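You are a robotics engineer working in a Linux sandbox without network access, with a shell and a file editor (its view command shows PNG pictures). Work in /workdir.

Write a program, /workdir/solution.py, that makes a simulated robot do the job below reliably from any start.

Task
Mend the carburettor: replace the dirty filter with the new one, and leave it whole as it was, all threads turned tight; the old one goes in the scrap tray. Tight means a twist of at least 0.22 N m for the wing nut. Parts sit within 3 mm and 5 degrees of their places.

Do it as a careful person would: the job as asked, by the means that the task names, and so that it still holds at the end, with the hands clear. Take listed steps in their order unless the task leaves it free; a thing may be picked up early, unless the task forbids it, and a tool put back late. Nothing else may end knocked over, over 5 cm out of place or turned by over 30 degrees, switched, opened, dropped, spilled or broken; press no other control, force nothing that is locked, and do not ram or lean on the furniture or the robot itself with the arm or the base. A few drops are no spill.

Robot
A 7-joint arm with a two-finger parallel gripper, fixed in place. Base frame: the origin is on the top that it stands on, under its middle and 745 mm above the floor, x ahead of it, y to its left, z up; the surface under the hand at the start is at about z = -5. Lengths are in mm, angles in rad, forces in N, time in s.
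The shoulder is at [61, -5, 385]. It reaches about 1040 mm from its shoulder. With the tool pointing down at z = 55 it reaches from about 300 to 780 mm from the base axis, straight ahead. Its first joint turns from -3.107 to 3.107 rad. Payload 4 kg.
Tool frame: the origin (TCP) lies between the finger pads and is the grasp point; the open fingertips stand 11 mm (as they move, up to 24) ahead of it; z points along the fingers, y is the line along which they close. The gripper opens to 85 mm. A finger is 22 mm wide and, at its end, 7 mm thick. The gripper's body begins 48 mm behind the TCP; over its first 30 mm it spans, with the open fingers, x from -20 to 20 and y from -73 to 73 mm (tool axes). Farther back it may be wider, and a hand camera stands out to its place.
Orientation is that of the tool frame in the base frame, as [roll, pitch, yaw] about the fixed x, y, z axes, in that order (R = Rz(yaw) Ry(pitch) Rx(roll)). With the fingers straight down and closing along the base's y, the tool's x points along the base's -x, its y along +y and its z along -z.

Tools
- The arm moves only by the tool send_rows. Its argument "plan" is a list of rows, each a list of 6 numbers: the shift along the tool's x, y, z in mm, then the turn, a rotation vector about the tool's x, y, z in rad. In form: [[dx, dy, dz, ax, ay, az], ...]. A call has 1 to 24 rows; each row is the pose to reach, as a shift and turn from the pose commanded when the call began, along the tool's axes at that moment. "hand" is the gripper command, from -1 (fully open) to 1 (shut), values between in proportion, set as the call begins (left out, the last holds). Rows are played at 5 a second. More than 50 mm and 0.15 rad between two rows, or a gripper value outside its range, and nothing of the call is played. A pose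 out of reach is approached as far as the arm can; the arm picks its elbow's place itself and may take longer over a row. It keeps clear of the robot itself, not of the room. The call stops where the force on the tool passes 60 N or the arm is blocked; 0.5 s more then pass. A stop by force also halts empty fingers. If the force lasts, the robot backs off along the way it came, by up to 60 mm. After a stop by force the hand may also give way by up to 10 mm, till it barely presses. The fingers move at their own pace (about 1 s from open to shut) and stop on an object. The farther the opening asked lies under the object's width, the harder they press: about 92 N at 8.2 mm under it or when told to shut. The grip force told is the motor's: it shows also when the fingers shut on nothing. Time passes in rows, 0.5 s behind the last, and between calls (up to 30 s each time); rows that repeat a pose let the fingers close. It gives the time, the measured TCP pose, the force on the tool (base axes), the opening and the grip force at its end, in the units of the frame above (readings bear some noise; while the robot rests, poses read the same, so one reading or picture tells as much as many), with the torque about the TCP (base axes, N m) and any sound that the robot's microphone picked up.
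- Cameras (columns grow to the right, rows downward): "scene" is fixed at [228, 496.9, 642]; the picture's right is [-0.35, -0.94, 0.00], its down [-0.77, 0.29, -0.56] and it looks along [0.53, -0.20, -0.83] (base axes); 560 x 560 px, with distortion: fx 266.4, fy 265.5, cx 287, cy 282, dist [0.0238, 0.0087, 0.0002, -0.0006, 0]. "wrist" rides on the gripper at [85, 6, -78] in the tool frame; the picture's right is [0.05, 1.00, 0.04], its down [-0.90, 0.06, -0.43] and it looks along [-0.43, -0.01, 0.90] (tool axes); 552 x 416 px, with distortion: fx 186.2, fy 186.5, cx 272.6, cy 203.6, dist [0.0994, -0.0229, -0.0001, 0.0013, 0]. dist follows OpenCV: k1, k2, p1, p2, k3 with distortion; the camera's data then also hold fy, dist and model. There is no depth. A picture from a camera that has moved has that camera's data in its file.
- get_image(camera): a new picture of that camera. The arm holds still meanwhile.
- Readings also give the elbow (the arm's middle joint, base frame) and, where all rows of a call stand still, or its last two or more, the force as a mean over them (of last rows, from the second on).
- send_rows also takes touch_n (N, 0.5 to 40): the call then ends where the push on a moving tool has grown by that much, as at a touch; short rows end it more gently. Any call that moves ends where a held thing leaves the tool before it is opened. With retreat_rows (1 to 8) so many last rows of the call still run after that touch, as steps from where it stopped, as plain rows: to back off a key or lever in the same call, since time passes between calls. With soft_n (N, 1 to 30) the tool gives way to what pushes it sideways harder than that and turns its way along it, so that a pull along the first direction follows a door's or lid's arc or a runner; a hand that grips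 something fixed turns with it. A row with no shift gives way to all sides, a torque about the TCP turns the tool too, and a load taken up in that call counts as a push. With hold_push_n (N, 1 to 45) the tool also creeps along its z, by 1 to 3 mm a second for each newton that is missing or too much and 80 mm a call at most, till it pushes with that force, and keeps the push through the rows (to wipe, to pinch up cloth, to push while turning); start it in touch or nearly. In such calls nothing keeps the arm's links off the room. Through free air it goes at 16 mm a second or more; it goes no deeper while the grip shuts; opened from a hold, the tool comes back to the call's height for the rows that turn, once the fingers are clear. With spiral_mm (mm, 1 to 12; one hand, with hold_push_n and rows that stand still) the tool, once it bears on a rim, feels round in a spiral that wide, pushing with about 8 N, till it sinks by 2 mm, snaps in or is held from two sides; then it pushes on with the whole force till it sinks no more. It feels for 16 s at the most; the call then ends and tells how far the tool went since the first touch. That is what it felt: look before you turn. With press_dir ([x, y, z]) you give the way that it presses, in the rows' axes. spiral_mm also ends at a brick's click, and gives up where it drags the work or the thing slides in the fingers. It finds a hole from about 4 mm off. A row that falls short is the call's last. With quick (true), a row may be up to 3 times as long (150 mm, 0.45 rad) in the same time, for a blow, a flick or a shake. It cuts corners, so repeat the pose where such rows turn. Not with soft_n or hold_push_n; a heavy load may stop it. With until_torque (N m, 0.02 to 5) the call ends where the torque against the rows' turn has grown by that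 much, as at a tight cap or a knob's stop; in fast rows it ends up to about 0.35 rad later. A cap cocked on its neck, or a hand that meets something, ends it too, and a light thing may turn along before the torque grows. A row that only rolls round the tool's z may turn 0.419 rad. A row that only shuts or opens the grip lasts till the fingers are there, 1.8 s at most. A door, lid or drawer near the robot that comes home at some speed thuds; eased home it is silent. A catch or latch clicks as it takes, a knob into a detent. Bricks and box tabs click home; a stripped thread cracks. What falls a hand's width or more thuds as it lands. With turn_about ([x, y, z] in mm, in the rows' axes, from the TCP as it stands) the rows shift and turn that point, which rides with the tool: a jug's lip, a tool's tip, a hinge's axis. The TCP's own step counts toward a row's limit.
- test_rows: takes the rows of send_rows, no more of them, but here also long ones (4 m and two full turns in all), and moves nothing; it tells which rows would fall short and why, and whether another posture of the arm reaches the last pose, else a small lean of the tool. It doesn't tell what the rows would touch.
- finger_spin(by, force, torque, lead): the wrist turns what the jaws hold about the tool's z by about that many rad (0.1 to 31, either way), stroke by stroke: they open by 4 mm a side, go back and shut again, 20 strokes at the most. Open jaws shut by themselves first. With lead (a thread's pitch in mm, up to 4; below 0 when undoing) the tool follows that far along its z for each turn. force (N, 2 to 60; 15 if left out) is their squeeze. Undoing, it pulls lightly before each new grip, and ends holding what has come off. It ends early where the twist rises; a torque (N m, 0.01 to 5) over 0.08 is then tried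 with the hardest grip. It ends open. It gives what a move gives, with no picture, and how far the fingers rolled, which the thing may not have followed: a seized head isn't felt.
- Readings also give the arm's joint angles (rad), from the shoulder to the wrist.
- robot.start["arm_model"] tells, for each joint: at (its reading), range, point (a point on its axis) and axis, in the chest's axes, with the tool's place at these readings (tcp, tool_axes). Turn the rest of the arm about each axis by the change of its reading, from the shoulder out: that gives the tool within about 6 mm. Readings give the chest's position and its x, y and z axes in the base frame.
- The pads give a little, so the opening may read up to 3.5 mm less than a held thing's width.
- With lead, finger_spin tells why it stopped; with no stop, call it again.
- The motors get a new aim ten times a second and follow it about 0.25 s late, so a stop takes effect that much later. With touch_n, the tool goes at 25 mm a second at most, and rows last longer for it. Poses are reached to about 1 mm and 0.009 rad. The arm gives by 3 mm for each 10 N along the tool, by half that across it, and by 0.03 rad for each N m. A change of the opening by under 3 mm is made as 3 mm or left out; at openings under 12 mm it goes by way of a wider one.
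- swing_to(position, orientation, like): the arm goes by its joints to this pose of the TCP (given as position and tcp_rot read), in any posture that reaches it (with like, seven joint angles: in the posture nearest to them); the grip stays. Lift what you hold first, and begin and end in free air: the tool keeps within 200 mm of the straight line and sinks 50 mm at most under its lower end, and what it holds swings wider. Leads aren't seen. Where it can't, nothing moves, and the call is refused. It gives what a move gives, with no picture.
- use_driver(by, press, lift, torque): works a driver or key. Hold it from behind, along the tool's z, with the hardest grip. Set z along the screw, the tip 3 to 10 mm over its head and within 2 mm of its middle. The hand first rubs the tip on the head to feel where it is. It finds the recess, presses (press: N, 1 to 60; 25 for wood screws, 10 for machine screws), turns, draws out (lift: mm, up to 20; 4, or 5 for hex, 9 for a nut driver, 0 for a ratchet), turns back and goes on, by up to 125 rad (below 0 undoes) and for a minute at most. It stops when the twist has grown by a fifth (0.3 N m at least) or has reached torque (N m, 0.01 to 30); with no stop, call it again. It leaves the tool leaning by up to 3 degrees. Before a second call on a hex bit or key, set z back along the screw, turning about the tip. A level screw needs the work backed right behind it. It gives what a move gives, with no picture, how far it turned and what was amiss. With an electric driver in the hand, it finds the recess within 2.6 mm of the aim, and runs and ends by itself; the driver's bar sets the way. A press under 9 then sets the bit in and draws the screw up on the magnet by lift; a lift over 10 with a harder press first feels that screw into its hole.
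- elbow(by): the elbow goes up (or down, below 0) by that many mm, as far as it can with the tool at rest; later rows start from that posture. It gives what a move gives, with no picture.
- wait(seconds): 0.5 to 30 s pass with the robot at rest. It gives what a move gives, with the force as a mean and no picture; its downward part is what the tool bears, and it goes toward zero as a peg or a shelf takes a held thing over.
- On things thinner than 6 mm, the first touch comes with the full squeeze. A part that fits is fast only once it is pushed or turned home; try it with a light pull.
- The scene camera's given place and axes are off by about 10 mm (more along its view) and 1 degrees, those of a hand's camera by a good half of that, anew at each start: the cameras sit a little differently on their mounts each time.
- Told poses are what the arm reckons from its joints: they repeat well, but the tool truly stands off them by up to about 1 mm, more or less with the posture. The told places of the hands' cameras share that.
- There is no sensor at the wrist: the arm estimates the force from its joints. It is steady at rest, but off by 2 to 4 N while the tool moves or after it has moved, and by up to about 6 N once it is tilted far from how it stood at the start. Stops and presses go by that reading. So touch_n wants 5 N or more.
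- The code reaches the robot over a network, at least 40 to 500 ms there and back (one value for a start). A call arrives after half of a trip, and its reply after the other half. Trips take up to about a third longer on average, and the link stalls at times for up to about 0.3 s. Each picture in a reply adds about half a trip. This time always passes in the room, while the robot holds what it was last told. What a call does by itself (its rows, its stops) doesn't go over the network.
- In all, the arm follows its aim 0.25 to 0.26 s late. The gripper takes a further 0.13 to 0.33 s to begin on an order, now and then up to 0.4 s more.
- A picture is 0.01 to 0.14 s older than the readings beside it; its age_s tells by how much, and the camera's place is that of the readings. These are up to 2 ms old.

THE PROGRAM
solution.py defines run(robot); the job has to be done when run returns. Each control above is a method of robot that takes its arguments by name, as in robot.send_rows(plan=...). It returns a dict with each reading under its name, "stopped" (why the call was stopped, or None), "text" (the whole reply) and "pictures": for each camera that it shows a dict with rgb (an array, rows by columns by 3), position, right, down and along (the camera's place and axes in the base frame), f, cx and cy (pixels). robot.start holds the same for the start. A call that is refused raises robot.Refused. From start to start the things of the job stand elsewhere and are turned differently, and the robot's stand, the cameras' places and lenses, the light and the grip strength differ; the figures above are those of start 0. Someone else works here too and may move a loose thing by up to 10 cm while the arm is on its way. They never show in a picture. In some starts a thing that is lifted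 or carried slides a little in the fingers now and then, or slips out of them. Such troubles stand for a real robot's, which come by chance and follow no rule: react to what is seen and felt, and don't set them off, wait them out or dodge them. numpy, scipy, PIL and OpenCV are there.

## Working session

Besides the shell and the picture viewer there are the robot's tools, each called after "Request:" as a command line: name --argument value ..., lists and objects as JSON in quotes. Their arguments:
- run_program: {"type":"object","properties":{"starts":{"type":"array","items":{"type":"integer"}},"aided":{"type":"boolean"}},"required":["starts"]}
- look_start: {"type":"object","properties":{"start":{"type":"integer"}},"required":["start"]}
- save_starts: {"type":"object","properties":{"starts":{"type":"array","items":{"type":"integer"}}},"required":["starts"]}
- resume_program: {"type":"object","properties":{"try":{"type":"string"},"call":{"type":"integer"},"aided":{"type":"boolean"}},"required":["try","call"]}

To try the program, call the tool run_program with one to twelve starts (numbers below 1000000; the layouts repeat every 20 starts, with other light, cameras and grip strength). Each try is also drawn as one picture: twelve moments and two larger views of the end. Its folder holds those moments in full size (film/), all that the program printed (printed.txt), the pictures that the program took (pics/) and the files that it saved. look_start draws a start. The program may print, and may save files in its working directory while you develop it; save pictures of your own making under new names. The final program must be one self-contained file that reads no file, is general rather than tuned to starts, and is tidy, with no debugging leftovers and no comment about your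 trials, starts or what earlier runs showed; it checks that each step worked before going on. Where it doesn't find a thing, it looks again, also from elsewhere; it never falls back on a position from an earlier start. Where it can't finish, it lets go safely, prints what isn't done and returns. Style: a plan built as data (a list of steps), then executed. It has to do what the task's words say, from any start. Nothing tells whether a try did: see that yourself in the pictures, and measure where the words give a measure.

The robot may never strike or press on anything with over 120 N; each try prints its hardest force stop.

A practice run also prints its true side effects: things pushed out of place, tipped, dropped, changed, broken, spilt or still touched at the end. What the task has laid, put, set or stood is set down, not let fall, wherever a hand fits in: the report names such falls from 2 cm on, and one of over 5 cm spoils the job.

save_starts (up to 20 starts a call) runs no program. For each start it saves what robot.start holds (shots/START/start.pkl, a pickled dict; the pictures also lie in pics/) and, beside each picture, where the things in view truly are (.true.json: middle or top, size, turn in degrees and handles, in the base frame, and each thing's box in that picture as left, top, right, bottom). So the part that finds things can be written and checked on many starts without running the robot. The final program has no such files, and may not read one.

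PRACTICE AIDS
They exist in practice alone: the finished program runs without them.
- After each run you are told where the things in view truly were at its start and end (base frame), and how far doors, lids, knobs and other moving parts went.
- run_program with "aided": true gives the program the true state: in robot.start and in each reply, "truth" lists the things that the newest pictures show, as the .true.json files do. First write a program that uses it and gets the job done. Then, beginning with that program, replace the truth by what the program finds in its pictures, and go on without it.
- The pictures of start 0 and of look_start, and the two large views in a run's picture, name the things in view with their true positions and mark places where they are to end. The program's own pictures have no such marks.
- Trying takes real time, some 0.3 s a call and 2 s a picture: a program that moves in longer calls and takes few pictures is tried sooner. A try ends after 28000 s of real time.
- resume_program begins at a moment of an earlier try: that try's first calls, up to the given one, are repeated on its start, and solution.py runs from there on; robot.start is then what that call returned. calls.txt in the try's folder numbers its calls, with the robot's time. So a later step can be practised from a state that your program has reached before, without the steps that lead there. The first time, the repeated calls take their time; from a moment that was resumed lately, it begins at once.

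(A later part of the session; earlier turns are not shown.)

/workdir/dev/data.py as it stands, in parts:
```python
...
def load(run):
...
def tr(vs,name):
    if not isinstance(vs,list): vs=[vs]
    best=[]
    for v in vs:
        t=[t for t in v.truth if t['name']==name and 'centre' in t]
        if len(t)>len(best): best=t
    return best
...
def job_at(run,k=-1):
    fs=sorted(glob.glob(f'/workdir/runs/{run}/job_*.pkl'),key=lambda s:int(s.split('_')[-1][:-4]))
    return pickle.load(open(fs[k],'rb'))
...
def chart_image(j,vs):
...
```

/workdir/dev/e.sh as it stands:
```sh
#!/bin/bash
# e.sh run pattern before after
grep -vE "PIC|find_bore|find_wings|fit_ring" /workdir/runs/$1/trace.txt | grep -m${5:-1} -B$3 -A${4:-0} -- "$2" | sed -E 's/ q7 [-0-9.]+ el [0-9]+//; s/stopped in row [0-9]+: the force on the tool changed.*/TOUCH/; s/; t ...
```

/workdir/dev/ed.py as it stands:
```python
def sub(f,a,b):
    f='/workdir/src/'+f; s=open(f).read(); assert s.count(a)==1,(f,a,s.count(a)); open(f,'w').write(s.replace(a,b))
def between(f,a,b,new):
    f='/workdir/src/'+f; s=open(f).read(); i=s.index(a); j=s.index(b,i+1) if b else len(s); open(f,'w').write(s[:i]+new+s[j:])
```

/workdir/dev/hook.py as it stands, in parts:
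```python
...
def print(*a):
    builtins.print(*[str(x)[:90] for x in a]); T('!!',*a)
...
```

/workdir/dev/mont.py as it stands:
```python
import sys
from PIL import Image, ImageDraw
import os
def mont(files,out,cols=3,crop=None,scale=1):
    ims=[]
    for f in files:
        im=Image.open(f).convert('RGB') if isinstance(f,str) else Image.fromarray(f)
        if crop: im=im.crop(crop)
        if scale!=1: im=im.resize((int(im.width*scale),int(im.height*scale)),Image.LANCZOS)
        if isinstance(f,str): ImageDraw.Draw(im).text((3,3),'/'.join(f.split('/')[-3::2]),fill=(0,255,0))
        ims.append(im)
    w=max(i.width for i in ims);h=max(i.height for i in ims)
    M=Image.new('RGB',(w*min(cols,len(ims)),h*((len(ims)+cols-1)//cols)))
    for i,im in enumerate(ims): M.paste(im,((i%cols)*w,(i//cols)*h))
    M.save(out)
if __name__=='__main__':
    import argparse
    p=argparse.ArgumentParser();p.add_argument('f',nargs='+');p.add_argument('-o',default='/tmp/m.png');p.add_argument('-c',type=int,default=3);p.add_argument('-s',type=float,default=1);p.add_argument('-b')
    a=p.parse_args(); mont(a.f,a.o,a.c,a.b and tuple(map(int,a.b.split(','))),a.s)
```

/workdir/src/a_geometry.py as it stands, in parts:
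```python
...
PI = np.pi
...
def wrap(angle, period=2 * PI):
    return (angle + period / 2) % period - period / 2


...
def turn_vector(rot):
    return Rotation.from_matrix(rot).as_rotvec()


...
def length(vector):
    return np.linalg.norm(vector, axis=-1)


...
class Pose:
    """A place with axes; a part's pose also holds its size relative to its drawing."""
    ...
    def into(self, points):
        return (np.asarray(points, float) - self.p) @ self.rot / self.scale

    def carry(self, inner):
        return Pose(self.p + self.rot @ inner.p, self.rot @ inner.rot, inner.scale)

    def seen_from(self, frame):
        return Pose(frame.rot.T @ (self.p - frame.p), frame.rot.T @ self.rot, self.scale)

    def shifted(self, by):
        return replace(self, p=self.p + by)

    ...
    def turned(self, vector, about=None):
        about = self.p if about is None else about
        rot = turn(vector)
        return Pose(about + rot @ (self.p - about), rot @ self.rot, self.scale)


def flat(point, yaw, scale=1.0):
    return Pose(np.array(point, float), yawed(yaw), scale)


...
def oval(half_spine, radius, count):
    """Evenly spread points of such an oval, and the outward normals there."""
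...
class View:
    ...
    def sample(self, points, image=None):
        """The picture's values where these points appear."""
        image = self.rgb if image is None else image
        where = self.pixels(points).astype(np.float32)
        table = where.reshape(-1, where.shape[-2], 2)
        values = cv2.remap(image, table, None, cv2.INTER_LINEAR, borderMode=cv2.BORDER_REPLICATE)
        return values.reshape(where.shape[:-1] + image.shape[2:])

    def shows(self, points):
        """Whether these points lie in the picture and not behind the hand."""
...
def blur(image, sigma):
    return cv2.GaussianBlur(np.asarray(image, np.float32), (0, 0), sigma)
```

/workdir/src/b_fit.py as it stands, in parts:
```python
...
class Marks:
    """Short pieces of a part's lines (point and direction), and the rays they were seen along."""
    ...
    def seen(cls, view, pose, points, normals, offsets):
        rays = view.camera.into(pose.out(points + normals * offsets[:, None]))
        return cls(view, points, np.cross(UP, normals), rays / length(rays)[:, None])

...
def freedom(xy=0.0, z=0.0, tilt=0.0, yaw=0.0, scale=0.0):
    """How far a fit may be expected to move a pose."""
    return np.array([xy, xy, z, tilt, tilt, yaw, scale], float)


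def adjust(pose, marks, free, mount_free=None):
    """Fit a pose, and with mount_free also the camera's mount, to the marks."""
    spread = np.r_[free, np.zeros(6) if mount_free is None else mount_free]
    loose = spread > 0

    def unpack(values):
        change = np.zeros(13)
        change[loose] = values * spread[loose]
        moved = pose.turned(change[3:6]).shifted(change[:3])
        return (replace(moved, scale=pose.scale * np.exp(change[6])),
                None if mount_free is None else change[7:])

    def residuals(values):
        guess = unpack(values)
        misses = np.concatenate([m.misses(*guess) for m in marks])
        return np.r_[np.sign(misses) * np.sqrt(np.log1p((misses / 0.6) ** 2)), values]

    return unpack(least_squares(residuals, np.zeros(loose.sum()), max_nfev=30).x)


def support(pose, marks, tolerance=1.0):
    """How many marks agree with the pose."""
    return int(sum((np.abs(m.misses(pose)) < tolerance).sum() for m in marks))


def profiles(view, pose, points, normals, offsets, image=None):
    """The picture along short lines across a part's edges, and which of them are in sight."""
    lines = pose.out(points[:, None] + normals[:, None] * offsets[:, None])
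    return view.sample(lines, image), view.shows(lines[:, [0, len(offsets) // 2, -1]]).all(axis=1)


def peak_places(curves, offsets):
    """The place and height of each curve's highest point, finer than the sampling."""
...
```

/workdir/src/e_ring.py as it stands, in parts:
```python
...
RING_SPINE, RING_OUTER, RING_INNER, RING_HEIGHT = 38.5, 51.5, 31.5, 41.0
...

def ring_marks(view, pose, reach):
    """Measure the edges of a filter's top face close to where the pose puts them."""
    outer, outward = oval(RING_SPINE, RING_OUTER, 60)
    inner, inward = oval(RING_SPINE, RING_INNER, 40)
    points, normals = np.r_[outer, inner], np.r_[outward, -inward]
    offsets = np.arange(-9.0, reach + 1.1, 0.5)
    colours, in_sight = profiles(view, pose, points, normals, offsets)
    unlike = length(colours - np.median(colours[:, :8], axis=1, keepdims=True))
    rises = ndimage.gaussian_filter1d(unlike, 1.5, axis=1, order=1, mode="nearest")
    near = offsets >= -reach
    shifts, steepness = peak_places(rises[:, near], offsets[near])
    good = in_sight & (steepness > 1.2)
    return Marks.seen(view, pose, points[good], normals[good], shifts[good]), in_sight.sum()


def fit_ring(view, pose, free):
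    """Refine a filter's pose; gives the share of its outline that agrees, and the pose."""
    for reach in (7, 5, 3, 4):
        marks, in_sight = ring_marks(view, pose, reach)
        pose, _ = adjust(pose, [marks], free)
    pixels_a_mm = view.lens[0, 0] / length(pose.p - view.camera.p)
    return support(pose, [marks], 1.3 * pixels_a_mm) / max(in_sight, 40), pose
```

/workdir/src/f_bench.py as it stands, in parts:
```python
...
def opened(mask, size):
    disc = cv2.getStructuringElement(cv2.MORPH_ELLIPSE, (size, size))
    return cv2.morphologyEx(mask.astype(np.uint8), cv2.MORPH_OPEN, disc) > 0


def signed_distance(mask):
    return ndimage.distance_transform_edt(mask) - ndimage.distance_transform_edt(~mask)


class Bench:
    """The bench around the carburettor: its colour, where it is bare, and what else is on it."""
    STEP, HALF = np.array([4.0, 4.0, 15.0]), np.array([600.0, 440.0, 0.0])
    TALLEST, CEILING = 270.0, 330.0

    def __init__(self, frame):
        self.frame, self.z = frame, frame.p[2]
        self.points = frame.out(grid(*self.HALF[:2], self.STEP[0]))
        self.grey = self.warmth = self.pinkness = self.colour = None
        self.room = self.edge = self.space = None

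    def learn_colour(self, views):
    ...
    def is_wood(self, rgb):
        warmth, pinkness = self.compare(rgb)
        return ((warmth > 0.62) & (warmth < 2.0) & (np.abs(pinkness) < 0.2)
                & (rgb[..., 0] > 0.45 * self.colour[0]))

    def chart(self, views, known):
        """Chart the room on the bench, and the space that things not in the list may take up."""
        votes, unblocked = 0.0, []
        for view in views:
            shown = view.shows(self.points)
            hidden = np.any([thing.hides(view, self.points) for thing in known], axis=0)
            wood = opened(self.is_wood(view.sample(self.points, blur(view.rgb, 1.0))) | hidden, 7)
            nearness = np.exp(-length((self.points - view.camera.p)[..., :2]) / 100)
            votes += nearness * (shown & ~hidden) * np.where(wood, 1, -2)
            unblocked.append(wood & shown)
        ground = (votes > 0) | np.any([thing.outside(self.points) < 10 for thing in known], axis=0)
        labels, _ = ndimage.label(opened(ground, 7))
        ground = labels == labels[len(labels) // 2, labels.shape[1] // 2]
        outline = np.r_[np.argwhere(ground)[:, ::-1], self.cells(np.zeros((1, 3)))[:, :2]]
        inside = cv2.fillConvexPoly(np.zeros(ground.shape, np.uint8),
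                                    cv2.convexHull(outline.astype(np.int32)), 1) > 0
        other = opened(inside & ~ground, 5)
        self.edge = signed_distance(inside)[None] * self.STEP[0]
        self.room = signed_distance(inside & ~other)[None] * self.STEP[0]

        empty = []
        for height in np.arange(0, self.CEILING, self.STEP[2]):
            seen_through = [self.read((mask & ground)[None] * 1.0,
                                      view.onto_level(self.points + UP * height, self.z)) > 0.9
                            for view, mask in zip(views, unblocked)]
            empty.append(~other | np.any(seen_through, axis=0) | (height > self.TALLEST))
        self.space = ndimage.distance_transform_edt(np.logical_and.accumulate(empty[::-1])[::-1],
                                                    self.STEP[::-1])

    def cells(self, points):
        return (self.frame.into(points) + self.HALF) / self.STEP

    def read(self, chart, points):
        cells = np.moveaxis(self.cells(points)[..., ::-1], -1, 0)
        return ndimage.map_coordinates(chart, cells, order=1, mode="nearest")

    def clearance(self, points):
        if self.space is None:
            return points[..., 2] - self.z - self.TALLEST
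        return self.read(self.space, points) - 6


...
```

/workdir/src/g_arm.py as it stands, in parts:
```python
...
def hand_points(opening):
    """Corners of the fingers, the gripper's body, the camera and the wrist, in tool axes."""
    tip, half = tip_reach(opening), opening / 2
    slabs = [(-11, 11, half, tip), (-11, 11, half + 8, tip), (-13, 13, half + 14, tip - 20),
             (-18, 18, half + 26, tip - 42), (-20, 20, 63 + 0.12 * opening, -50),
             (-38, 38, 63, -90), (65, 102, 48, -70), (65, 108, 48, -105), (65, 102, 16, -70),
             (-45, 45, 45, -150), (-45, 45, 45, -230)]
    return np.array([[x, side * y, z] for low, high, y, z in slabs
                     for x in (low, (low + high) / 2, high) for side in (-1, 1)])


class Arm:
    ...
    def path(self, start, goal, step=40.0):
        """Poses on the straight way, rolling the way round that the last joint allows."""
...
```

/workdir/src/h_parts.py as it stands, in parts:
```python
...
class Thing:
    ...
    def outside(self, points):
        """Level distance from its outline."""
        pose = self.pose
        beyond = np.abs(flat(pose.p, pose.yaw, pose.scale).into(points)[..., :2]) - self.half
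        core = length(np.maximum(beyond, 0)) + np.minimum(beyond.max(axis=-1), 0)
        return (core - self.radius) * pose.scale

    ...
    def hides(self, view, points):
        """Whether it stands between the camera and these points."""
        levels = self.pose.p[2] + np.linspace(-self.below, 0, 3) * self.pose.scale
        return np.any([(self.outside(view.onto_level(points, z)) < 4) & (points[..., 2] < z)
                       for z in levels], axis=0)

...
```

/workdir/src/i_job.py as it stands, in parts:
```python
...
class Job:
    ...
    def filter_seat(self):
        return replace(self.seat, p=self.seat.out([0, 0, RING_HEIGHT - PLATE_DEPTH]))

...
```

View /tmp/m.png

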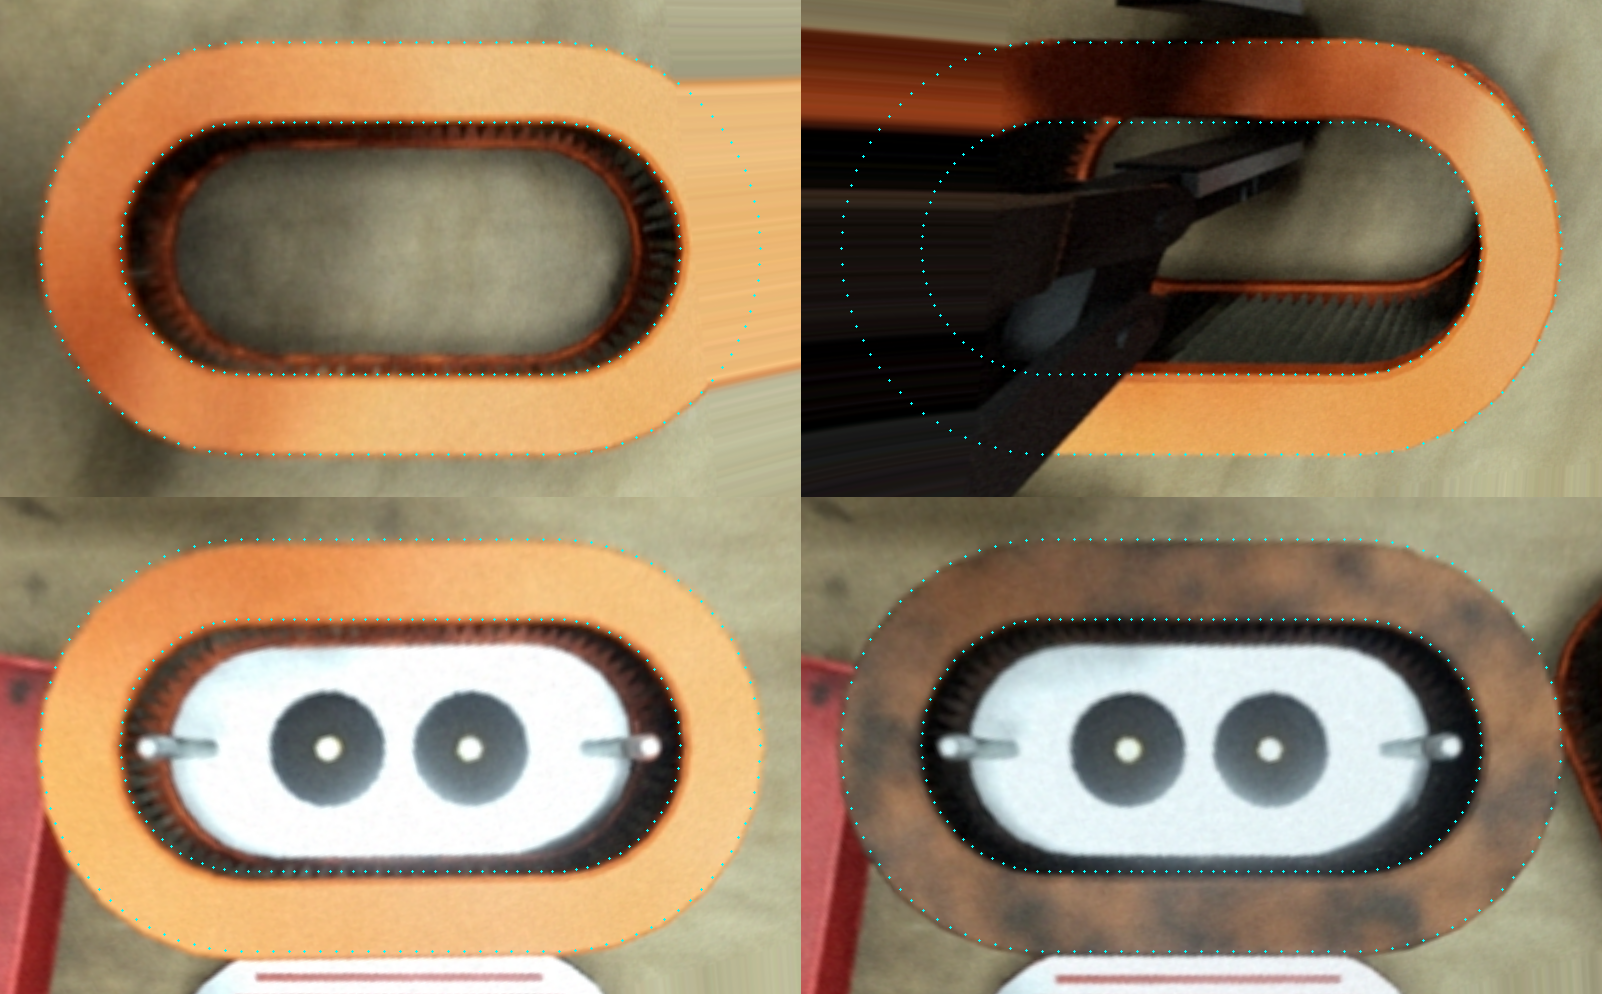

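```bash
cd /workdir && cat > dev/r1.py <<'E'
import sys; sys.path.insert(0,'dev')
from data import *
rows=[]
for run in sorted(glob.glob('runs/01[23]_*')):
    vs=load(run); 
    try: j=job_at(run[5:])
    except Exception as e: print(run,e); continue
    s=j.seat.scale
    for i,v in enumerate(vs):
        if i<9: continue
        for name in ('new filter','dirty filter'):
            t=tr(v,name)
            if not t: continue
            t=t[0]
            if t['tilt']>0 or t['foot_top_z'][1]-t['foot_top_z'][0]>45.5: continue
            if name=='dirty filter' and i<33: continue
            if name=='new filter' and t['centre'][2]>70 and tr(v,'air cleaner lid') and tr(v,'air cleaner lid')[0]['centre'][2]>50: continue
            zc=(t['centre'][2]+sum(t['foot_top_z']))/3
            pose=flat([*t['centre'][:2],zc+(41-21.6)*s],np.radians(t['yaw']),s)
            if length(pose.p-v.camera.p)>230: continue
            outer, outward = oval(RING_SPINE, RING_OUTER, 60); inner, inward = oval(RING_SPINE, RING_INNER, 40)
            points, normals = np.r_[outer, inner], np.r_[outward, -inward]
            offsets = np.arange(-9.0, 5.1, 0.5)
            colours, in_sight = profiles(v, pose, points, normals, offsets)
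            unlike = length(colours - np.median(colours[:, :8], axis=1, keepdims=True))
            rises = ndimage.gaussian_filter1d(unlike, 1.5, axis=1, order=1, mode="nearest")
            near = offsets >= -4
            shifts, st = peak_places(rises[:, near], offsets[near])
            d=pose.into(v.camera.p)-points; tt=(d*normals).sum(1)/d[:,2]
            for k in np.flatnonzero(in_sight&(st>1.2)): rows.append((name=='new filter',k<60,tt[k],shifts[k],st[k],length(d[k]),k))
R=np.array(rows); np.save('/tmp/R.npy',R)
for new in (1,0):
  for o in (1,0):
    print('new' if new else 'dirty','outer' if o else 'inner')
    for a,b in zip([-3,-1.2,-.8,-.6,-.4,-.2,-.1,0,.1,.2,.4,.6,.8],[-1.2,-.8,-.6,-.4,-.2,-.1,0,.1,.2,.4,.6,.8,3]):
        m=R[(R[:,0]==new)&(R[:,1]==o)&(R[:,2]>a)&(R[:,2]<=b)]
        if len(m)>15: print('  %5.1f..%4.1f n%5d'%(a,b,len(m)),np.percentile(m[:,3],[10,25,50,75,90]),'steep %.1f'%np.median(m[:,4]))
E
python3 dev/r1.py
```

```text
new outer
   -3.0..-1.2 n  155 [-0.16  0.49  1.14  1.62  2.24] steep 15.5
   -1.2..-0.8 n  169 [-0.63 -0.34  0.23  0.83  1.24] steep 20.1
   -0.8..-0.6 n  171 [-0.64 -0.07  0.35  1.08  1.61] steep 18.8
   -0.6..-0.4 n  499 [-1.28 -0.79 -0.28  0.15  0.63] steep 18.9
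   -0.4..-0.2 n  710 [-1.15 -0.84 -0.35  0.31  0.71] steep 20.1
   -0.2..-0.1 n  144 [-1.89 -1.18 -0.54  0.04  0.82] steep 19.4
   -0.1.. 0.0 n  237 [-1.06 -0.52 -0.05  0.39  0.75] steep 25.0
    0.0.. 0.1 n  150 [-1.34 -0.79 -0.19  0.3   1.15] steep 23.7
    0.1.. 0.2 n   74 [-1.05 -0.77 -0.33  0.64  3.16] steep 29.1
    0.2.. 0.4 n   70 [-1.2  -0.79 -0.44 -0.03  0.32] steep 38.6
    0.4.. 0.6 n   79 [-1.38 -0.77  0.07  0.91  1.26] steep 27.6
    0.6.. 0.8 n   59 [-2.94 -1.21 -0.19  1.31  2.5 ] steep 27.9
    0.8.. 3.0 n   17 [-1.35 -0.99  0.37  1.03  2.16] steep 34.3
new inner
   -1.2..-0.8 n   38 [-0.8  -0.1   0.63  1.03  1.14] steep 22.7
   -0.8..-0.6 n   55 [-0.86 -0.52  0.24  0.96  1.18] steep 23.8
   -0.6..-0.4 n   40 [-0.92 -0.43  0.12  0.47  0.81] steep 28.9
   -0.4..-0.2 n  129 [-0.83 -0.44  0.06  0.47  0.75] steep 27.2
   -0.2..-0.1 n  141 [-1.27 -0.95 -0.64 -0.03  0.51] steep 26.4
   -0.1.. 0.0 n  131 [-1.3  -0.99 -0.42  0.26  0.65] steep 29.5
    0.0.. 0.1 n   67 [-1.51 -1.27 -0.28  0.42  0.81] steep 38.6
    0.1.. 0.2 n  343 [-1.13 -0.77 -0.36  0.1   0.48] steep 35.7
    0.2.. 0.4 n  407 [-0.81 -0.39 -0.01  0.5   0.97] steep 37.0
    0.4.. 0.6 n  130 [-1.37 -0.83 -0.05  0.36  0.99] steep 34.6
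    0.6.. 0.8 n   96 [-1.05 -0.68  0.    0.36  0.54] steep 32.4
    0.8.. 3.0 n  163 [-1.31 -0.95 -0.13  0.38  1.45] steep 28.3
dirty outer
   -3.0..-1.2 n   45 [-1.98 -0.95  0.18  0.77  1.03] steep 13.1
   -1.2..-0.8 n  100 [-1.3  -0.78 -0.03  0.87  1.31] steep 13.6
   -0.8..-0.6 n   95 [-1.25 -0.32 -0.02  0.9   1.52] steep 12.4
   -0.6..-0.4 n  450 [-1.44 -0.83 -0.13  0.42  1.14] steep 9.4
   -0.4..-0.2 n  567 [-1.7  -1.04 -0.22  0.44  1.11] steep 9.0
   -0.2..-0.1 n  128 [-0.96 -0.45  0.31  0.72  1.43] steep 28.8
   -0.1.. 0.0 n  148 [-0.76 -0.21  0.26  0.78  1.07] steep 31.3
    0.0.. 0.1 n  129 [-0.59 -0.    1.18  2.04  3.02] steep 32.4
    0.1.. 0.2 n   61 [-1.65 -0.92  2.61  4.13  4.57] steep 28.1
    0.8.. 3.0 n   26 [-1.04 -0.89 -0.56  0.25  0.43] steep 19.9
dirty inner
   -0.6..-0.4 n   18 [-0.98 -0.71  0.24  0.93  2.34] steep 10.2
   -0.4..-0.2 n   92 [-1.01 -0.43  0.41  0.92  3.11] steep 10.1
   -0.2..-0.1 n  112 [-1.48 -1.18 -0.91  0.09  1.5 ] steep 19.4
   -0.1.. 0.0 n   74 [-1.56 -0.87 -0.37  0.19  0.86] steep 21.5
    0.0.. 0.1 n   26 [-0.81 -0.55 -0.02  0.32  0.54] steep 21.1
    0.1.. 0.2 n  305 [-0.98 -0.66 -0.22  0.17  1.03] steep 20.7
    0.2.. 0.4 n  368 [-0.76 -0.37  0.01  0.36  0.77] steep 25.7
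    0.4.. 0.6 n   69 [-1.65 -1.04 -0.54  0.02  0.5 ] steep 19.9
    0.6.. 0.8 n   57 [-1.93 -1.3  -0.16  0.38  0.67] steep 16.3
    0.8.. 3.0 n   64 [-3.04 -2.58 -0.97 -0.13  0.54] steep 19.7
```

```bash
cd /workdir && dev/e.sh 013_start1 '!! fit the new' 32 3; dev/e.sh 013_start0 '!! fit the new' 22 3
```

```text
 c202 transfer/bring_over/move t 497.8 [538.6 33.9 65.8] y-85.9 t2.5 F [-0.7, 0.8, -0.3] Mz 0.04 w 18.9 g 20.2
 c203 transfer/bring_over/move t 499.5 [538.9 33.7 51. ] y-85.9 t2.5 F [0.7, 0.2, 0.9] Mz -0.1 w 18.9 g 19.8
 c204 transfer/bring_over/move t 500.7 [538.8 33.6 51.3] y-85.9 t2.5 F [0.8, 0.2, 0.8] Mz -0.09 w 18.9 g 20.3
 * measure dirty filter [579. 36.2 51.1] y96.6 t1.3 d [-0.3 0.3 0.1] TRUE [580, 36, 31] y-86.0 t3 z[5, 57]
 c206 transfer/bring_over/move t 503.0 [539.1 33.8 52.9] y-86.7 t2.3 F [0.5, 1.1, -0.4] Mz 0.01 w 18.9 g 20.5
 * measure dirty filter [579.4 35.2 51.8] y96.0 t0.2 d [ 0.1 -0.6 -0.2] TRUE [580, 35, 32] y-87.0 t3 z[6, 58]
 * lower dirty filter goal [579.6 35.4 37.5] y95.9 t0.0 tool z 38.7
 c208 transfer/lower/feel t 506.5 [539.7 33.3 39.9] y-86.6 t1.7 F [0.1, 0.6, 0] Mz -0.05 w 18.9 g 20.1 TOUCH
 c209 transfer/release/set_opening t 508.0 [539.6 34.1 39.2] y-86.5 t2.4 F [-0.4, -0.5, 0.7] Mz -0.13 w 33.5 g 0.2
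 c210 transfer/release/move t 510.1 [539.5 33.8 85. ] y-86.6 t2.4 F [-0.9, -0.7, -0.2] Mz -0.14 w 33.5 g 0.0
 c211 look_at/travel/move t 512.0 [539.5 33.8 149.9] y-86.5 t2.4 F [0.4, -0.4, -1.2] Mz -0.17 w 33.5 g 0.0
 c212 look_at/travel/move t 515.5 [500.3 28.1 149.4] y3.8 t0.1 F [1.4, 0.7, 0.8] Mz -0.09 w 33.5 g 0.0
 c213 locate/look_at/set_opening t 517.4 [500.4 28.1 149.4] y3.7 t0.1 F [1.3, 0.7, 0.9] Mz -0.06 w 84.8 g 0.1
 * measure dirty filter [580.7 35.3 38.4] y93.3 t0.5 d [ 0.7 0.5 -0.7] TRUE [581, 36, 20] y-87.0 t0 z[-2, 41]
 c215 look_at/travel/move t 520.7 [500.6 28. 253.3] y3.7 t0.1 F [0, -0.8, -1] Mz -0.15 w 84.8 g 0.2
 c216 look_at/travel/move t 522.2 [496.3 28.3 253.9] y3.7 t0.1 F [0.3, -1, 0.3] Mz -0.18 w 84.8 g 0.0
===== fit the new filter call 217
 c218 look_at/travel/move t 526.1 [ 511.1 -315.2 143.7] y-80.4 t0.2 F [0, 1, 1.6] Mz -0.1 w 84.8 g 0.0
 * measure new filter [ 525.2 -394. 33.7] y59.0 t0.4 d [-0.8 -0.2 0.6] TRUE [526, -394, 15] y-121.0 t0 z[-6, 37]
 c220 transfer/pick_up/set_opening t 529.0 [ 511.1 -315.1 143.5] y-80.3 t0.1 F [0.1, 0.7, 1.5] Mz -0.11 w 33.5 g 0.1
 c221 pick_up/travel/move t 533.8 [ 489.7 -373.1 139.2] y59.1 t0.1 F [1.7, 2.5, -0.3] Mz 0.07 w 33.5 g 0.1
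 c222 pick_up/travel/move t 537.4 [ 489.8 -372.7 78.6] y59.0 t0.1 F [-0.6, 0.2, 1.3] Mz -0.06 w 33.5 g 0.1
 * measure new filter [ 525.4 -394.4 33.6] y58.7 t1.9 d [ 0.2 -0.4 -0.1] TRUE [526, -394, 15] y-121.0 t0 z[-6, 37]
 c224 transfer/pick_up/feel t 542.9 [ 489.9 -373. 34. ] y59.0 t0.1 F [-0.8, 1.2, 1.7] Mz -0.05 w 33.5 g 0.1
 * measure new filter [ 525.1 -393.9 34.4] y57.4 t1.5 d [-0.1 0.1 0.6] TRUE [526, -394, 15] y-121.0 t0 z[-6, 37]
 c226 transfer/pick_up/set_opening t 545.2 [ 490. -373. 34.2] y59.1 t0.2 F [-1.1, 1, 2.2] Mz -0.03 w 18.9 g 21.2
 c227 transfer/pick_up/feel t 548.1 [ 489.3 -372.3 53.6] y59.0 t0.0 F [0.7, -0.4, -0.8] Mz -0.06 w 18.9 g 21.0
 * measure new filter [ 523.6 -393. 54.3] y56.5 t1.6 d [-0.9 0.4 1.3] TRUE [525, -393, 35] y-121.0 t0 z[13, 56]
 c229 bring_over/travel/move t 552.9 [ 489.2 -372.3 298.7] y59.0 t0.0 F [0.3, -0.4, -1.3] Mz -0.06 w 18.9 g 21.4
 c230 bring_over/travel/move t 558.0 [ 624.5 -226.8 298.8] y-85.3 t1.7 F [0.9, 0.7, -1.9] Mz -0.09 w 18.9 g 21.8
 c231 bring_over/travel/move t 559.2 [ 624.3 -227. 298.4] y-85.2 t1.7 F [0.8, 1.1, -1.2] Mz -0.07 w 18.9 g 21.6
 * measure new filter None d None TRUE [583, -231, 277] y96.0 t38 z[204, 350]
!! fit the new filter: the new filter isn't seen in the fingers
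 c233 bring_over/travel/move t 562.5 [ 624.4 -227.1 317.1] y-85.2 t1.6 F [0.6, 0.1, -2.7] Mz 0.11 w 18.9 g 21.3
 c234 bring_over/travel/move t 565.6 [ 534.6 -387.1 317.2] y-85.2 t1.6 F [0.5, 1.1, -2.2] Mz -0.03 w 18.9 g 22.1
 * measure new filter None d None TRUE [494, -391, 296] y96.0 t38 z[224, 369]

 c260 transfer/release/move t 547.0 [463.1 459.5 96.8] y112.0 t2.9 F [0.5, 1.5, 1.3] Mz -0.06 w 33.5 g 0.0
 c261 look_at/travel/move t 548.3 [463.4 459.5 149.7] y112.0 t2.9 F [-0.3, -1.1, 1] Mz -0.07 w 33.5 g 0.0
 c262 look_at/travel/move t 550.7 [369.7 378.7 149.3] y50.7 t0.2 F [1, -1.2, 0.7] Mz -0.06 w 33.5 g 0.0
 c263 locate/look_at/set_opening t 552.3 [369.7 378.8 149.1] y50.7 t0.3 F [1, -1, 0.7] Mz -0.06 w 85.3 g 0.0
 * measure dirty filter [423.4 444.4 39.2] y-68.3 t1.2 d [-1.7 1. -4.2] TRUE [424, 444, 20] y112.0 t0 z[-1, 42]
 c265 look_at/travel/move t 554.6 [369.1 378.5 249.5] y50.7 t0.4 F [1, -1, 1.8] Mz -0.09 w 85.3 g 0.1
 c266 look_at/travel/move t 555.5 [372.7 381.1 249.1] y50.7 t0.3 F [1.1, -2.1, 2.6] Mz -0.06 w 85.3 g 0.0
===== fit the new filter call 267
 c268 look_at/travel/move t 559.2 [682.6 77.5 138. ] y7.0 t0.0 F [-0.7, -0.2, 1.8] Mz -0.04 w 85.3 g 0.1
 c269 look_at/travel/move t 560.2 [681.4 78.2 139.2] y7.0 t0.0 F [-0.3, -0.5, 2.1] Mz -0.1 w 85.3 g 0.2
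 * measure new filter [765.6 82.7 34.4] y80.8 t0.7 d [-0.1 -1.8 1.7] TRUE [766, 82, 16] y-100.0 t0 z[-5, 38]
 c271 transfer/pick_up/set_opening t 562.0 [681.4 78.2 138.9] y7.0 t0.0 F [-0.3, -0.6, 2.1] Mz -0.1 w 33.8 g 0.0
 c272 pick_up/travel/move t 565.5 [724.2 91. 79.4] y-98.8 t0.3 F [0.6, -0.8, 1.7] Mz 0.05 w 33.8 g 0.1
 c273 pick_up/travel/move t 566.5 [724.6 89.7 79.2] y-98.7 t0.3 F [0.8, -0.9, 2] Mz -0.02 w 33.8 g 0.0
 * measure new filter [766. 83.6 34.8] y81.1 t2.1 d [0.4 0.9 0.5] TRUE [766, 82, 16] y-100.0 t0 z[-5, 38]
 c275 transfer/pick_up/feel t 571.2 [724.6 89.6 34. ] y-98.7 t0.3 F [-0.7, -0.2, 1.3] Mz -0.06 w 33.8 g 0.0
 * measure new filter [766. 83.2 35.7] y81.0 t1.6 d [0.4 0.5 1.3] TRUE [766, 82, 16] y-100.0 t0 z[-5, 38]
 c277 transfer/pick_up/set_opening t 572.7 [724.8 89.6 34.3] y-99.2 t0.3 F [-0.9, 0.3, 1.7] Mz 0.04 w 19.1 g 24.9
 c278 transfer/pick_up/feel t 575.3 [724.5 89.2 54.3] y-99.2 t0.4 F [0.2, -0.6, 0.1] Mz -0.12 w 19.1 g 24.5
 * measure new filter [764.9 83.1 56.5] y83.1 t2.0 d [-0.4 0.8 2.2] TRUE [766, 82, 36] y-99.0 t0 z[14, 58]
 c280 bring_over/travel/move t 577.6 [724.2 89.2 178.9] y-99.2 t0.5 F [-0.5, -0.6, 0.4] Mz -0.14 w 19.1 g 24.4
 c281 bring_over/travel/move t 579.5 [698.1 133.6 178.8] y-45.3 t0.5 F [-0.3, -0.5, 1.6] Mz 0.03 w 15.8 g 0.1 heard: thud stopped in row 7: the held thing left the tool
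!! fit the new filter: stopped in row 7: the held thing left the tool
 c282 attempt/let_go/set_opening t 580.4 [698.1 133.6 178.8] y-45.3 t0.5 F [-0.3, -0.4, 1.4] Mz 0.0 w 29.9 g 0.1
 c283 attempt/attempt/let_go t 581.8 [698.3 133.3 200.2] y-45.3 t0.5 F [1.2, -1.7, 0.1] Mz 0.03 w 29.9 g 0.1
 c284 look_at/travel/move t 584.0 [680.3 75.3 163.5] y7.0 t0.2 F [0.3, -0.6, 0.5] Mz 0.01 w 29.9 g 0.1
```

```bash
cd /workdir && python3 - <<'E'
import sys; sys.path.insert(0,'dev')
from data import *
ims=[]
for k in (0,1,2,3,4,6):
    r='013_start%d'%k; ims.append(chart_image(job_at(r),load('runs/'+r)))
mont(ims,'/tmp/m.png',3)
E
```

```text
(no output)
```

View /tmp/m.png

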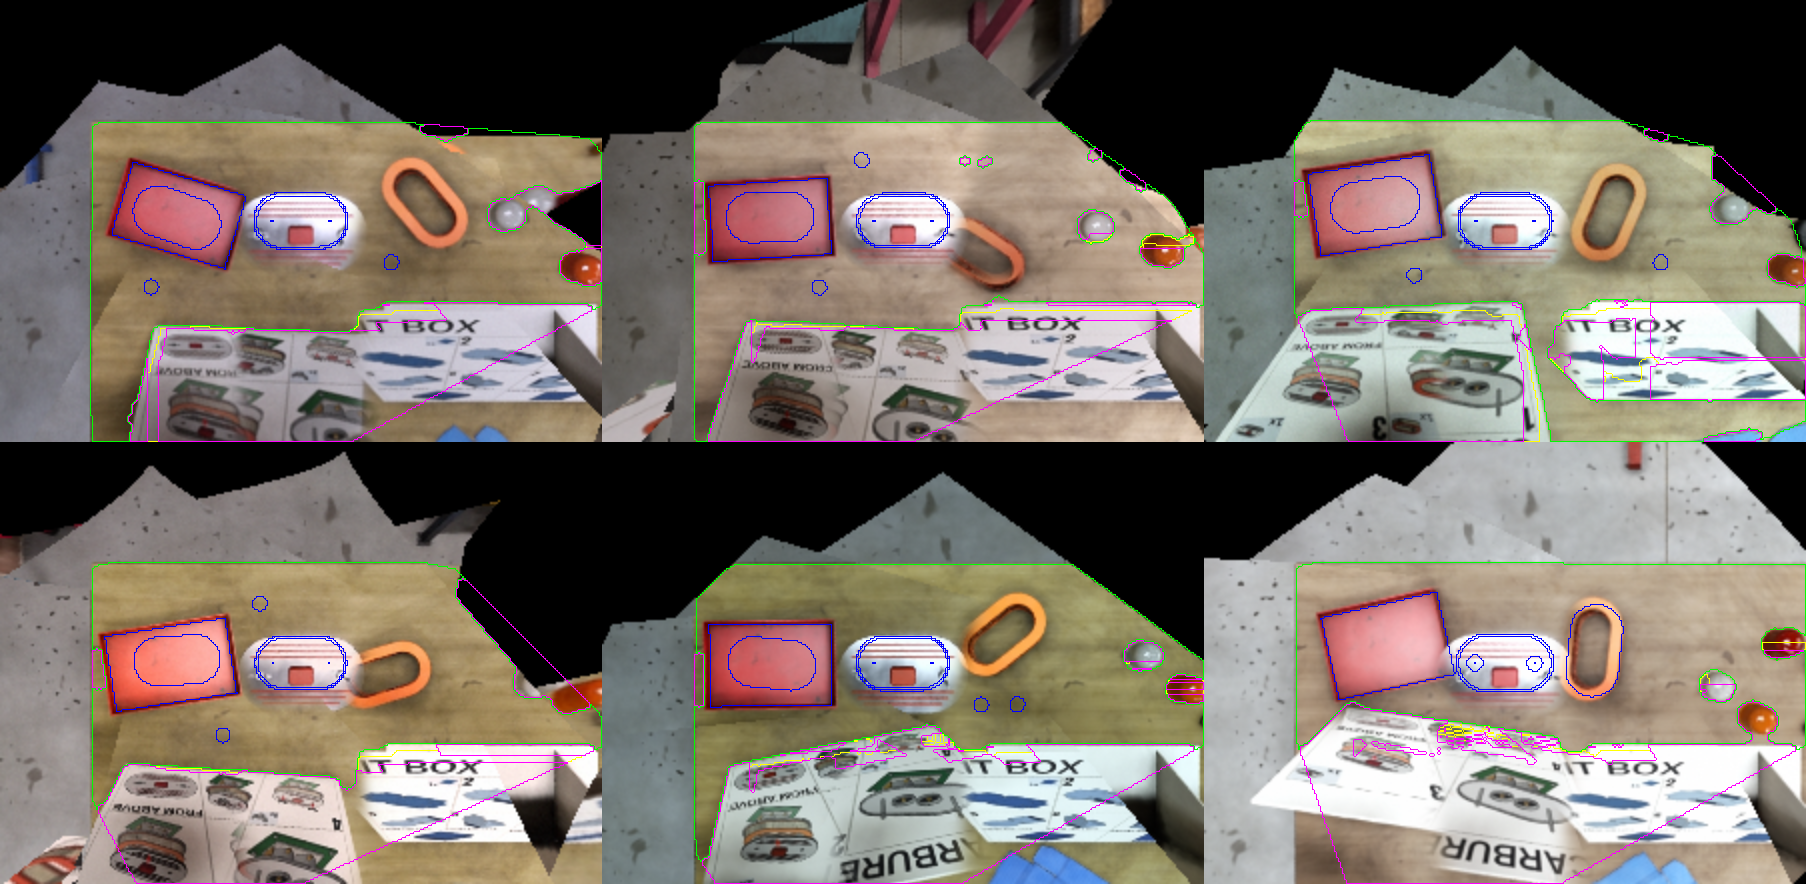

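```bash
cd /workdir && python3 - <<'E'
import sys; sys.path.insert(0,'dev')
from ed import *
between('f_bench.py','    def chart(self','    def cells(', '''    def chart(self, views, known):
        """Chart the room on the bench, and the space above things that are not in the list.

        Small ones count as low; broad ones count as leaflet stands, which rise toward the robot.
        """
        votes = 0.0
        for view in views:
            hidden = np.any([thing.hides(view, self.points) for thing in known], axis=0)
            wood = opened(self.is_wood(view.sample(self.points, blur(view.rgb, 1.0))) | hidden, 7)
            nearness = np.exp(-length((self.points - view.camera.p)[..., :2]) / 100)
            votes += nearness * (view.shows(self.points) & ~hidden) * np.where(wood, 1, -2)
        ground = (votes > 0) | np.any([thing.outside(self.points) < 10 for thing in known], axis=0)
        labels, _ = ndimage.label(opened(ground, 7))
        ground = labels == labels[len(labels) // 2, labels.shape[1] // 2]
        outline = cv2.convexHull(np.argwhere(ground)[:, ::-1].astype(np.int32))
        inside = cv2.fillConvexPoly(np.zeros(ground.shape, np.uint8), outline, 1) > 0
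        other = np.logical_or.accumulate(inside[::-1])[::-1] & ~ground & (votes < 0)
        self.edge = signed_distance(inside)[None] * self.STEP[0]
        self.room = signed_distance(inside & ~opened(~ground, 5))[None] * self.STEP[0]

        stands = ndimage.binary_dilation(opened(other, 29), iterations=9) & other
        depth = np.cumsum(stands[::-1], axis=0)[::-1] * self.STEP[0]
        heights = np.where(stands, np.minimum(20 + 4 * depth, self.TALL),
                           opened(other, 9) * self.LOW)
        levels = np.arange(0, self.TALL + 100, self.STEP[2])[:, None, None]
        self.space = ndimage.distance_transform_edt(levels >= heights, self.STEP[::-1])

''')
sub('f_bench.py','np.array([4.0, 4.0, 15.0])','np.array([4.0, 4.0, 10.0])')
sub('f_bench.py','TALLEST, CEILING = 270.0, 330.0','LOW, TALL = 60.0, 275.0')
sub('f_bench.py','- self.z - self.TALLEST','- self.z - self.TALL')
sub('f_bench.py','self.read(self.space, points) - 6','self.read(self.space, points) - 4')
sub('g_arm.py','(-45, 45, 45, -230)]','(-45, 45, 45, -220), (-55, 55, 55, -290)]')

between('b_fit.py','def adjust(','    def residuals','''def adjust(pose, marks, free, mount_free=None, frame=None):
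    """Fit a pose to the marks, and with mount_free also the camera's mount.

    The pose's freedom holds along and about the frame's axes, or else about its own origin.
    """
    spread = np.r_[free, np.zeros(6) if mount_free is None else mount_free]
    loose, frame = spread > 0, frame or Pose(pose.p)

    def unpack(values):
        change = np.zeros(13)
        change[loose] = values * spread[loose]
        moved = pose.turned(frame.rot @ change[3:6], frame.p).shifted(frame.rot @ change[:3])
        return (replace(moved, scale=pose.scale * np.exp(change[6])),
                None if mount_free is None else change[7:])

''')
between('e_ring.py','def ring_marks(',None,'''def ring_marks(view, pose, reach):
    """Measure the rounded edges of a filter's top face close to where the pose puts them."""
    outer, outward = oval(RING_SPINE, RING_OUTER, 60)
    inner, inward = oval(RING_SPINE, RING_INNER, 40)
    points, normals = np.r_[outer, inner], np.r_[outward, -inward]
    offsets = np.arange(-9.0, reach + 1.1, 0.5)
    colours, in_sight = profiles(view, pose, points, normals, offsets)
    unlike = length(colours - np.median(colours[:, :8], axis=1, keepdims=True))
    rises = ndimage.gaussian_filter1d(unlike, 1.5, axis=1, order=1, mode="nearest")
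    near = offsets >= -reach
    shifts, steepness = peak_places(rises[:, near], offsets[near])
    sights = pose.into(view.camera.p) - points
    shifts += 0.4 + 0.8 * np.minimum(np.sum(sights * normals, axis=1) / np.abs(sights[:, 2]), 0)
    good = in_sight & (steepness > 1.2)
    return Marks.seen(view, pose, points[good], normals[good], shifts[good]), in_sight.sum()


def fit_ring(view, pose, free, frame=None):
    """Refine a filter's pose; gives the share of its outline that agrees, and the pose."""
    for reach in (7, 5, 3, 4):
        marks, in_sight = ring_marks(view, pose, reach)
        pose, _ = adjust(pose, [marks], free, frame=frame)
    pixels_a_mm = view.lens[0, 0] / length(pose.p - view.camera.p)
    return support(pose, [marks], 1.3 * pixels_a_mm) / max(in_sight, 40), pose


''')
E
cat > dev/r2.py <<'E'
import sys; sys.path.insert(0,'dev')
from data import *
for run in sorted(glob.glob('runs/013_*')):
    vs=load(run); j=job_at(run[5:]); s=j.seat.scale
    for i,v in enumerate(vs):
        if i<30: continue
        for name in ('new filter','dirty filter'):
            t=tr(v,name)
            if not t: continue
            t=t[0]
            if name=='new filter' and t['centre'][2]>70 and tr(v,'air cleaner lid') and tr(v,'air cleaner lid')[0]['centre'][2]>50: continue
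            zc=(t['centre'][2]+sum(t['foot_top_z']))/3
            T=flat([*t['centre'][:2],zc+(41-21.6)*s],np.radians(t['yaw']),s)
            if 'sense_load' in v.tag and 16<v.opening<22 and length(T.p-v.tool.p)<60:
                h=T.seen_from(v.tool); side=np.sign(h.p[1])
                g=v.tool.carry(Pose(np.array([0,side*41.5*s,0]),np.diag([1.,-1,-1]),s))
                sh,p=fit_ring(v,g,np.array([10,0,5,0,.1,0,0]),v.tool)
                print(run[9:],i,name[:3],'hand %.2f'%sh,(p.p-T.p)@v.tool.rot,'yaw %.1f tilt %.1f true %d'%(np.degrees(wrap(p.yaw-T.yaw,PI)),np.degrees(p.tilt),t['tilt']),'ry %.1f'%np.degrees(turn_vector(g.rot.T@p.rot)[1]))
            elif 'locate' in v.tag and length((T.p-v.camera.p)[:2])<40 and abs(v.camera.p[2]-T.p[2]-180)<20 and len(sys.argv)>1:
                sh,p=fit_ring(v,T,freedom(10,10,.1,.1))
                print(run[9:],i,name[:3],'      top %.2f'%sh,(p.p-T.p),'yaw %.1f tilt %.1f true %d'%(np.degrees(wrap(p.yaw-T.yaw,PI)),np.degrees(p.tilt),t['tilt']),'dz seat %.1f'%(p.p[2]-j.filter_seat().p[2]), j.seat.into(p.p)[:2])
E
python3 dev/r2.py 1 > /tmp/o.txt; grep hand /tmp/o.txt | awk 'NR%2'; grep top /tmp/o.txt
```

```text
start0 40 dir hand 0.62 [ 0.36  0.24 -0.29] yaw -0.1 tilt 0.4 true 0 ry 0.5
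start0 42 dir hand 0.76 [-1.07 -0.59  0.08] yaw 0.1 tilt 0.9 true 1 ry 0.6
start0 44 dir hand 0.78 [-1.47  0.33  0.76] yaw -0.5 tilt 4.1 true 4 ry 0.8
start0 51 new hand 0.91 [-0.91  0.4  -1.05] yaw -0.2 tilt 0.8 true 0 ry 0.5
start0 57 new hand 0.87 [-0.88 -0.5  -0.05] yaw 0.3 tilt 2.6 true 2 ry -0.3
start0 59 new hand 0.91 [-0.54 -0.75  0.17] yaw -0.4 tilt 1.3 true 1 ry -0.1
start1 38 dir hand 0.68 [ 0.4   0.76 -0.46] yaw 0.4 tilt 0.5 true 1 ry 0.1
start1 40 dir hand 0.72 [-0.44 -0.11 -0.58] yaw 0.3 tilt 2.0 true 3 ry 0.3
start1 47 new hand 0.32 [ 0.95 -0.48  1.4 ] yaw -1.2 tilt 1.8 true 38 ry 3.0
start1 53 new hand 0.91 [-0.13 -0.07 -1.07] yaw -0.1 tilt 0.7 true 0 ry 0.8
start1 55 new hand 0.89 [-0.39 -0.08 -0.42] yaw -0.0 tilt 0.6 true 1 ry 0.6
start2 38 dir hand 0.88 [ 0.95  0.56 -0.46] yaw -0.0 tilt 3.6 true 3 ry 0.7
start2 40 dir hand 0.90 [-0.04  0.37 -0.74] yaw -0.1 tilt 0.8 true 1 ry 0.4
start2 47 new hand 0.91 [-0.48 -0.08 -0.54] yaw -0.3 tilt 2.2 true 3 ry 8.4
start2 53 new hand 0.85 [ 0.15  0.45 -1.07] yaw -0.1 tilt 1.7 true 0 ry 2.7
start2 55 new hand 0.80 [-0.43 -0.21 -0.9 ] yaw -0.1 tilt 2.6 true 2 ry 2.8
start2 57 new hand 0.83 [ 0.52 -0.66 -0.68] yaw -0.1 tilt 2.4 true 1 ry 2.2
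start3 36 dir hand 0.72 [-1.12  0.14 -0.64] yaw -0.3 tilt 0.4 true 0 ry 0.5
start3 38 dir hand 0.80 [-0.79  0.33 -0.81] yaw 0.3 tilt 2.9 true 3 ry 0.6
start3 40 dir hand 0.83 [-0.42 -0.23 -0.84] yaw -0.3 tilt 2.3 true 3 ry 0.7
start3 47 new hand 0.96 [ 0.57  1.29 -0.89] yaw -0.0 tilt 0.2 true 0 ry -0.0
start3 49 new hand 0.80 [-1.54  0.12 -0.57] yaw -0.3 tilt 1.4 true 2 ry -2.4
start4 42 dir hand 0.82 [-1.16  0.13 -0.79] yaw 0.6 tilt 0.8 true 1 ry -0.5
start4 44 dir hand 0.89 [-1.73 -0.1  -0.75] yaw -0.3 tilt 1.5 true 1 ry -1.6
start4 51 new hand 0.98 [-0.44 -1.11 -0.38] yaw -0.2 tilt 0.2 true 0 ry 17.5
start4 53 new hand 1.00 [-1.79 -0.08 -1.29] yaw -0.2 tilt 2.0 true 1 ry 16.9
start4 55 new hand 0.98 [-0.11 -0.89 -0.06] yaw -0.3 tilt 2.7 true 2 ry 18.4
start4 60 new hand 1.00 [-0.2   1.01 -1.11] yaw 0.5 tilt 2.3 true 2 ry 16.6
start4 62 new hand 0.93 [-0.93 -0.61 -0.38] yaw 0.3 tilt 2.4 true 2 ry 16.3
start4 64 new hand 1.00 [-0.22 -0.18  0.22] yaw 0.3 tilt 2.7 true 2 ry 16.5
start4 69 new hand 1.00 [-0.42  0.64 -0.74] yaw -0.1 tilt 2.4 true 2 ry 16.6
start0 33 dir       top 0.87 [ 0.07  0.26 -1.  ] yaw 0.6 tilt 0.5 true 0 dz seat -0.0 [ 0.14 -0.48]
start0 37 dir       top 0.89 [ 0.15  0.3  -0.77] yaw 0.7 tilt 0.6 true 0 dz seat 0.2 [ 0.16 -0.4 ]
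start0 46 dir       top 0.84 [-0.76  0.66 -1.27] yaw -0.0 tilt 1.8 true 0 dz seat -67.6 [-246.89    4.58]
start0 48 new       top 1.00 [-0.5   0.63 -1.67] yaw 0.9 tilt 0.9 true 0 dz seat -72.0 [247.89  33.6 ]
start0 60 new       top 1.00 [ 0.29  0.49 -1.27] yaw 0.3 tilt 1.1 true 0 dz seat -0.3 [ 0.87 -0.81]
start1 34 dir       top 0.91 [-0.32 -0.95 -0.13] yaw 0.4 tilt 1.2 true 0 dz seat 0.6 [-0.06 -0.77]
start1 41 dir       top 0.85 [-0.37 -0.8  -1.15] yaw 0.3 tilt 0.4 true 0 dz seat -66.4 [-269.07    7.71]
start1 43 new       top 1.00 [-0.91  0.07 -0.97] yaw 0.0 tilt 0.6 true 0 dz seat -70.6 [162.07 -67.04]
start1 50 new       top 1.00 [-0.44 -0.83 -1.  ] yaw 0.1 tilt 1.2 true 0 dz seat -70.6 [125.23 -97.37]
start1 56 new       top 0.99 [-0.15 -0.43 -1.25] yaw -0.0 tilt 0.9 true 0 dz seat -0.5 [ 0.44 -0.62]
start2 34 dir       top 0.88 [ 0.97 -0.41  0.51] yaw -0.3 tilt 1.3 true 0 dz seat 1.6 [0.52 0.66]
start2 41 dir       top 0.98 [ 0.39  0.58 -0.57] yaw -0.2 tilt 0.3 true 0 dz seat -67.5 [-258.01   33.85]
start2 43 new       top 1.00 [ 1.67  0.35 -0.7 ] yaw 0.3 tilt 1.4 true 0 dz seat -71.6 [211.39  15.14]
start2 49 new       top 1.00 [ 0.69 -0.6  -0.35] yaw -0.2 tilt 1.7 true 0 dz seat 0.7 [1.13 1.07]
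start2 50 new       top 1.00 [ 0.66 -0.55 -0.61] yaw -0.2 tilt 1.8 true 0 dz seat 0.5 [1.08 1.08]
start2 59 new       top 1.00 [ 0.74 -0.24 -0.46] yaw -0.2 tilt 1.0 true 0 dz seat 0.6 [-0.41 -0.15]
start3 33 dir       top 0.83 [-0.19 -0.73 -0.02] yaw -0.1 tilt 2.0 true 0 dz seat -0.1 [0.44 0.51]
start3 42 dir       top 0.86 [ 0.44 -0.31  0.13] yaw 0.2 tilt 0.2 true 0 dz seat -64.9 [-254.89    6.57]
start3 44 new       top 1.00 [-0.33 -1.5  -0.42] yaw 0.0 tilt 0.4 true 0 dz seat -69.5 [177.8  -22.94]
start3 50 new       top 1.00 [-0.08 -1.4   0.36] yaw 0.0 tilt 0.5 true 0 dz seat 0.3 [1.14 0.56]
start4 35 dir       top 0.90 [-0.15  1.11  0.05] yaw 0.2 tilt 3.7 true 0 dz seat 0.9 [ 0.77 -0.05]
start4 38 dir       top 0.88 [ 0.52  2.02 -0.35] yaw 0.7 tilt 0.7 true 0 dz seat 0.5 [-0.2   0.56]
start4 46 dir       top 0.93 [0.3  0.72 0.11] yaw 0.0 tilt 0.6 true 0 dz seat -65.7 [-264.48   -0.65]
start4 48 new       top 1.00 [ 1.06  0.18 -0.15] yaw -0.4 tilt 0.3 true 0 dz seat -70.3 [204.83  51.52]
start4 56 new       top 1.00 [ 0.9   0.25 -0.72] yaw 0.5 tilt 0.3 true 0 dz seat -70.9 [206.19  73.78]
start4 65 new       top 1.00 [1.3  0.15 0.22] yaw -0.1 tilt 0.8 true 0 dz seat -69.9 [206.13  62.01]
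start4 71 new       top 1.00 [ 0.28  0.09 -0.29] yaw 0.7 tilt 0.4 true 0 dz seat 0.6 [0.76 0.39]
```

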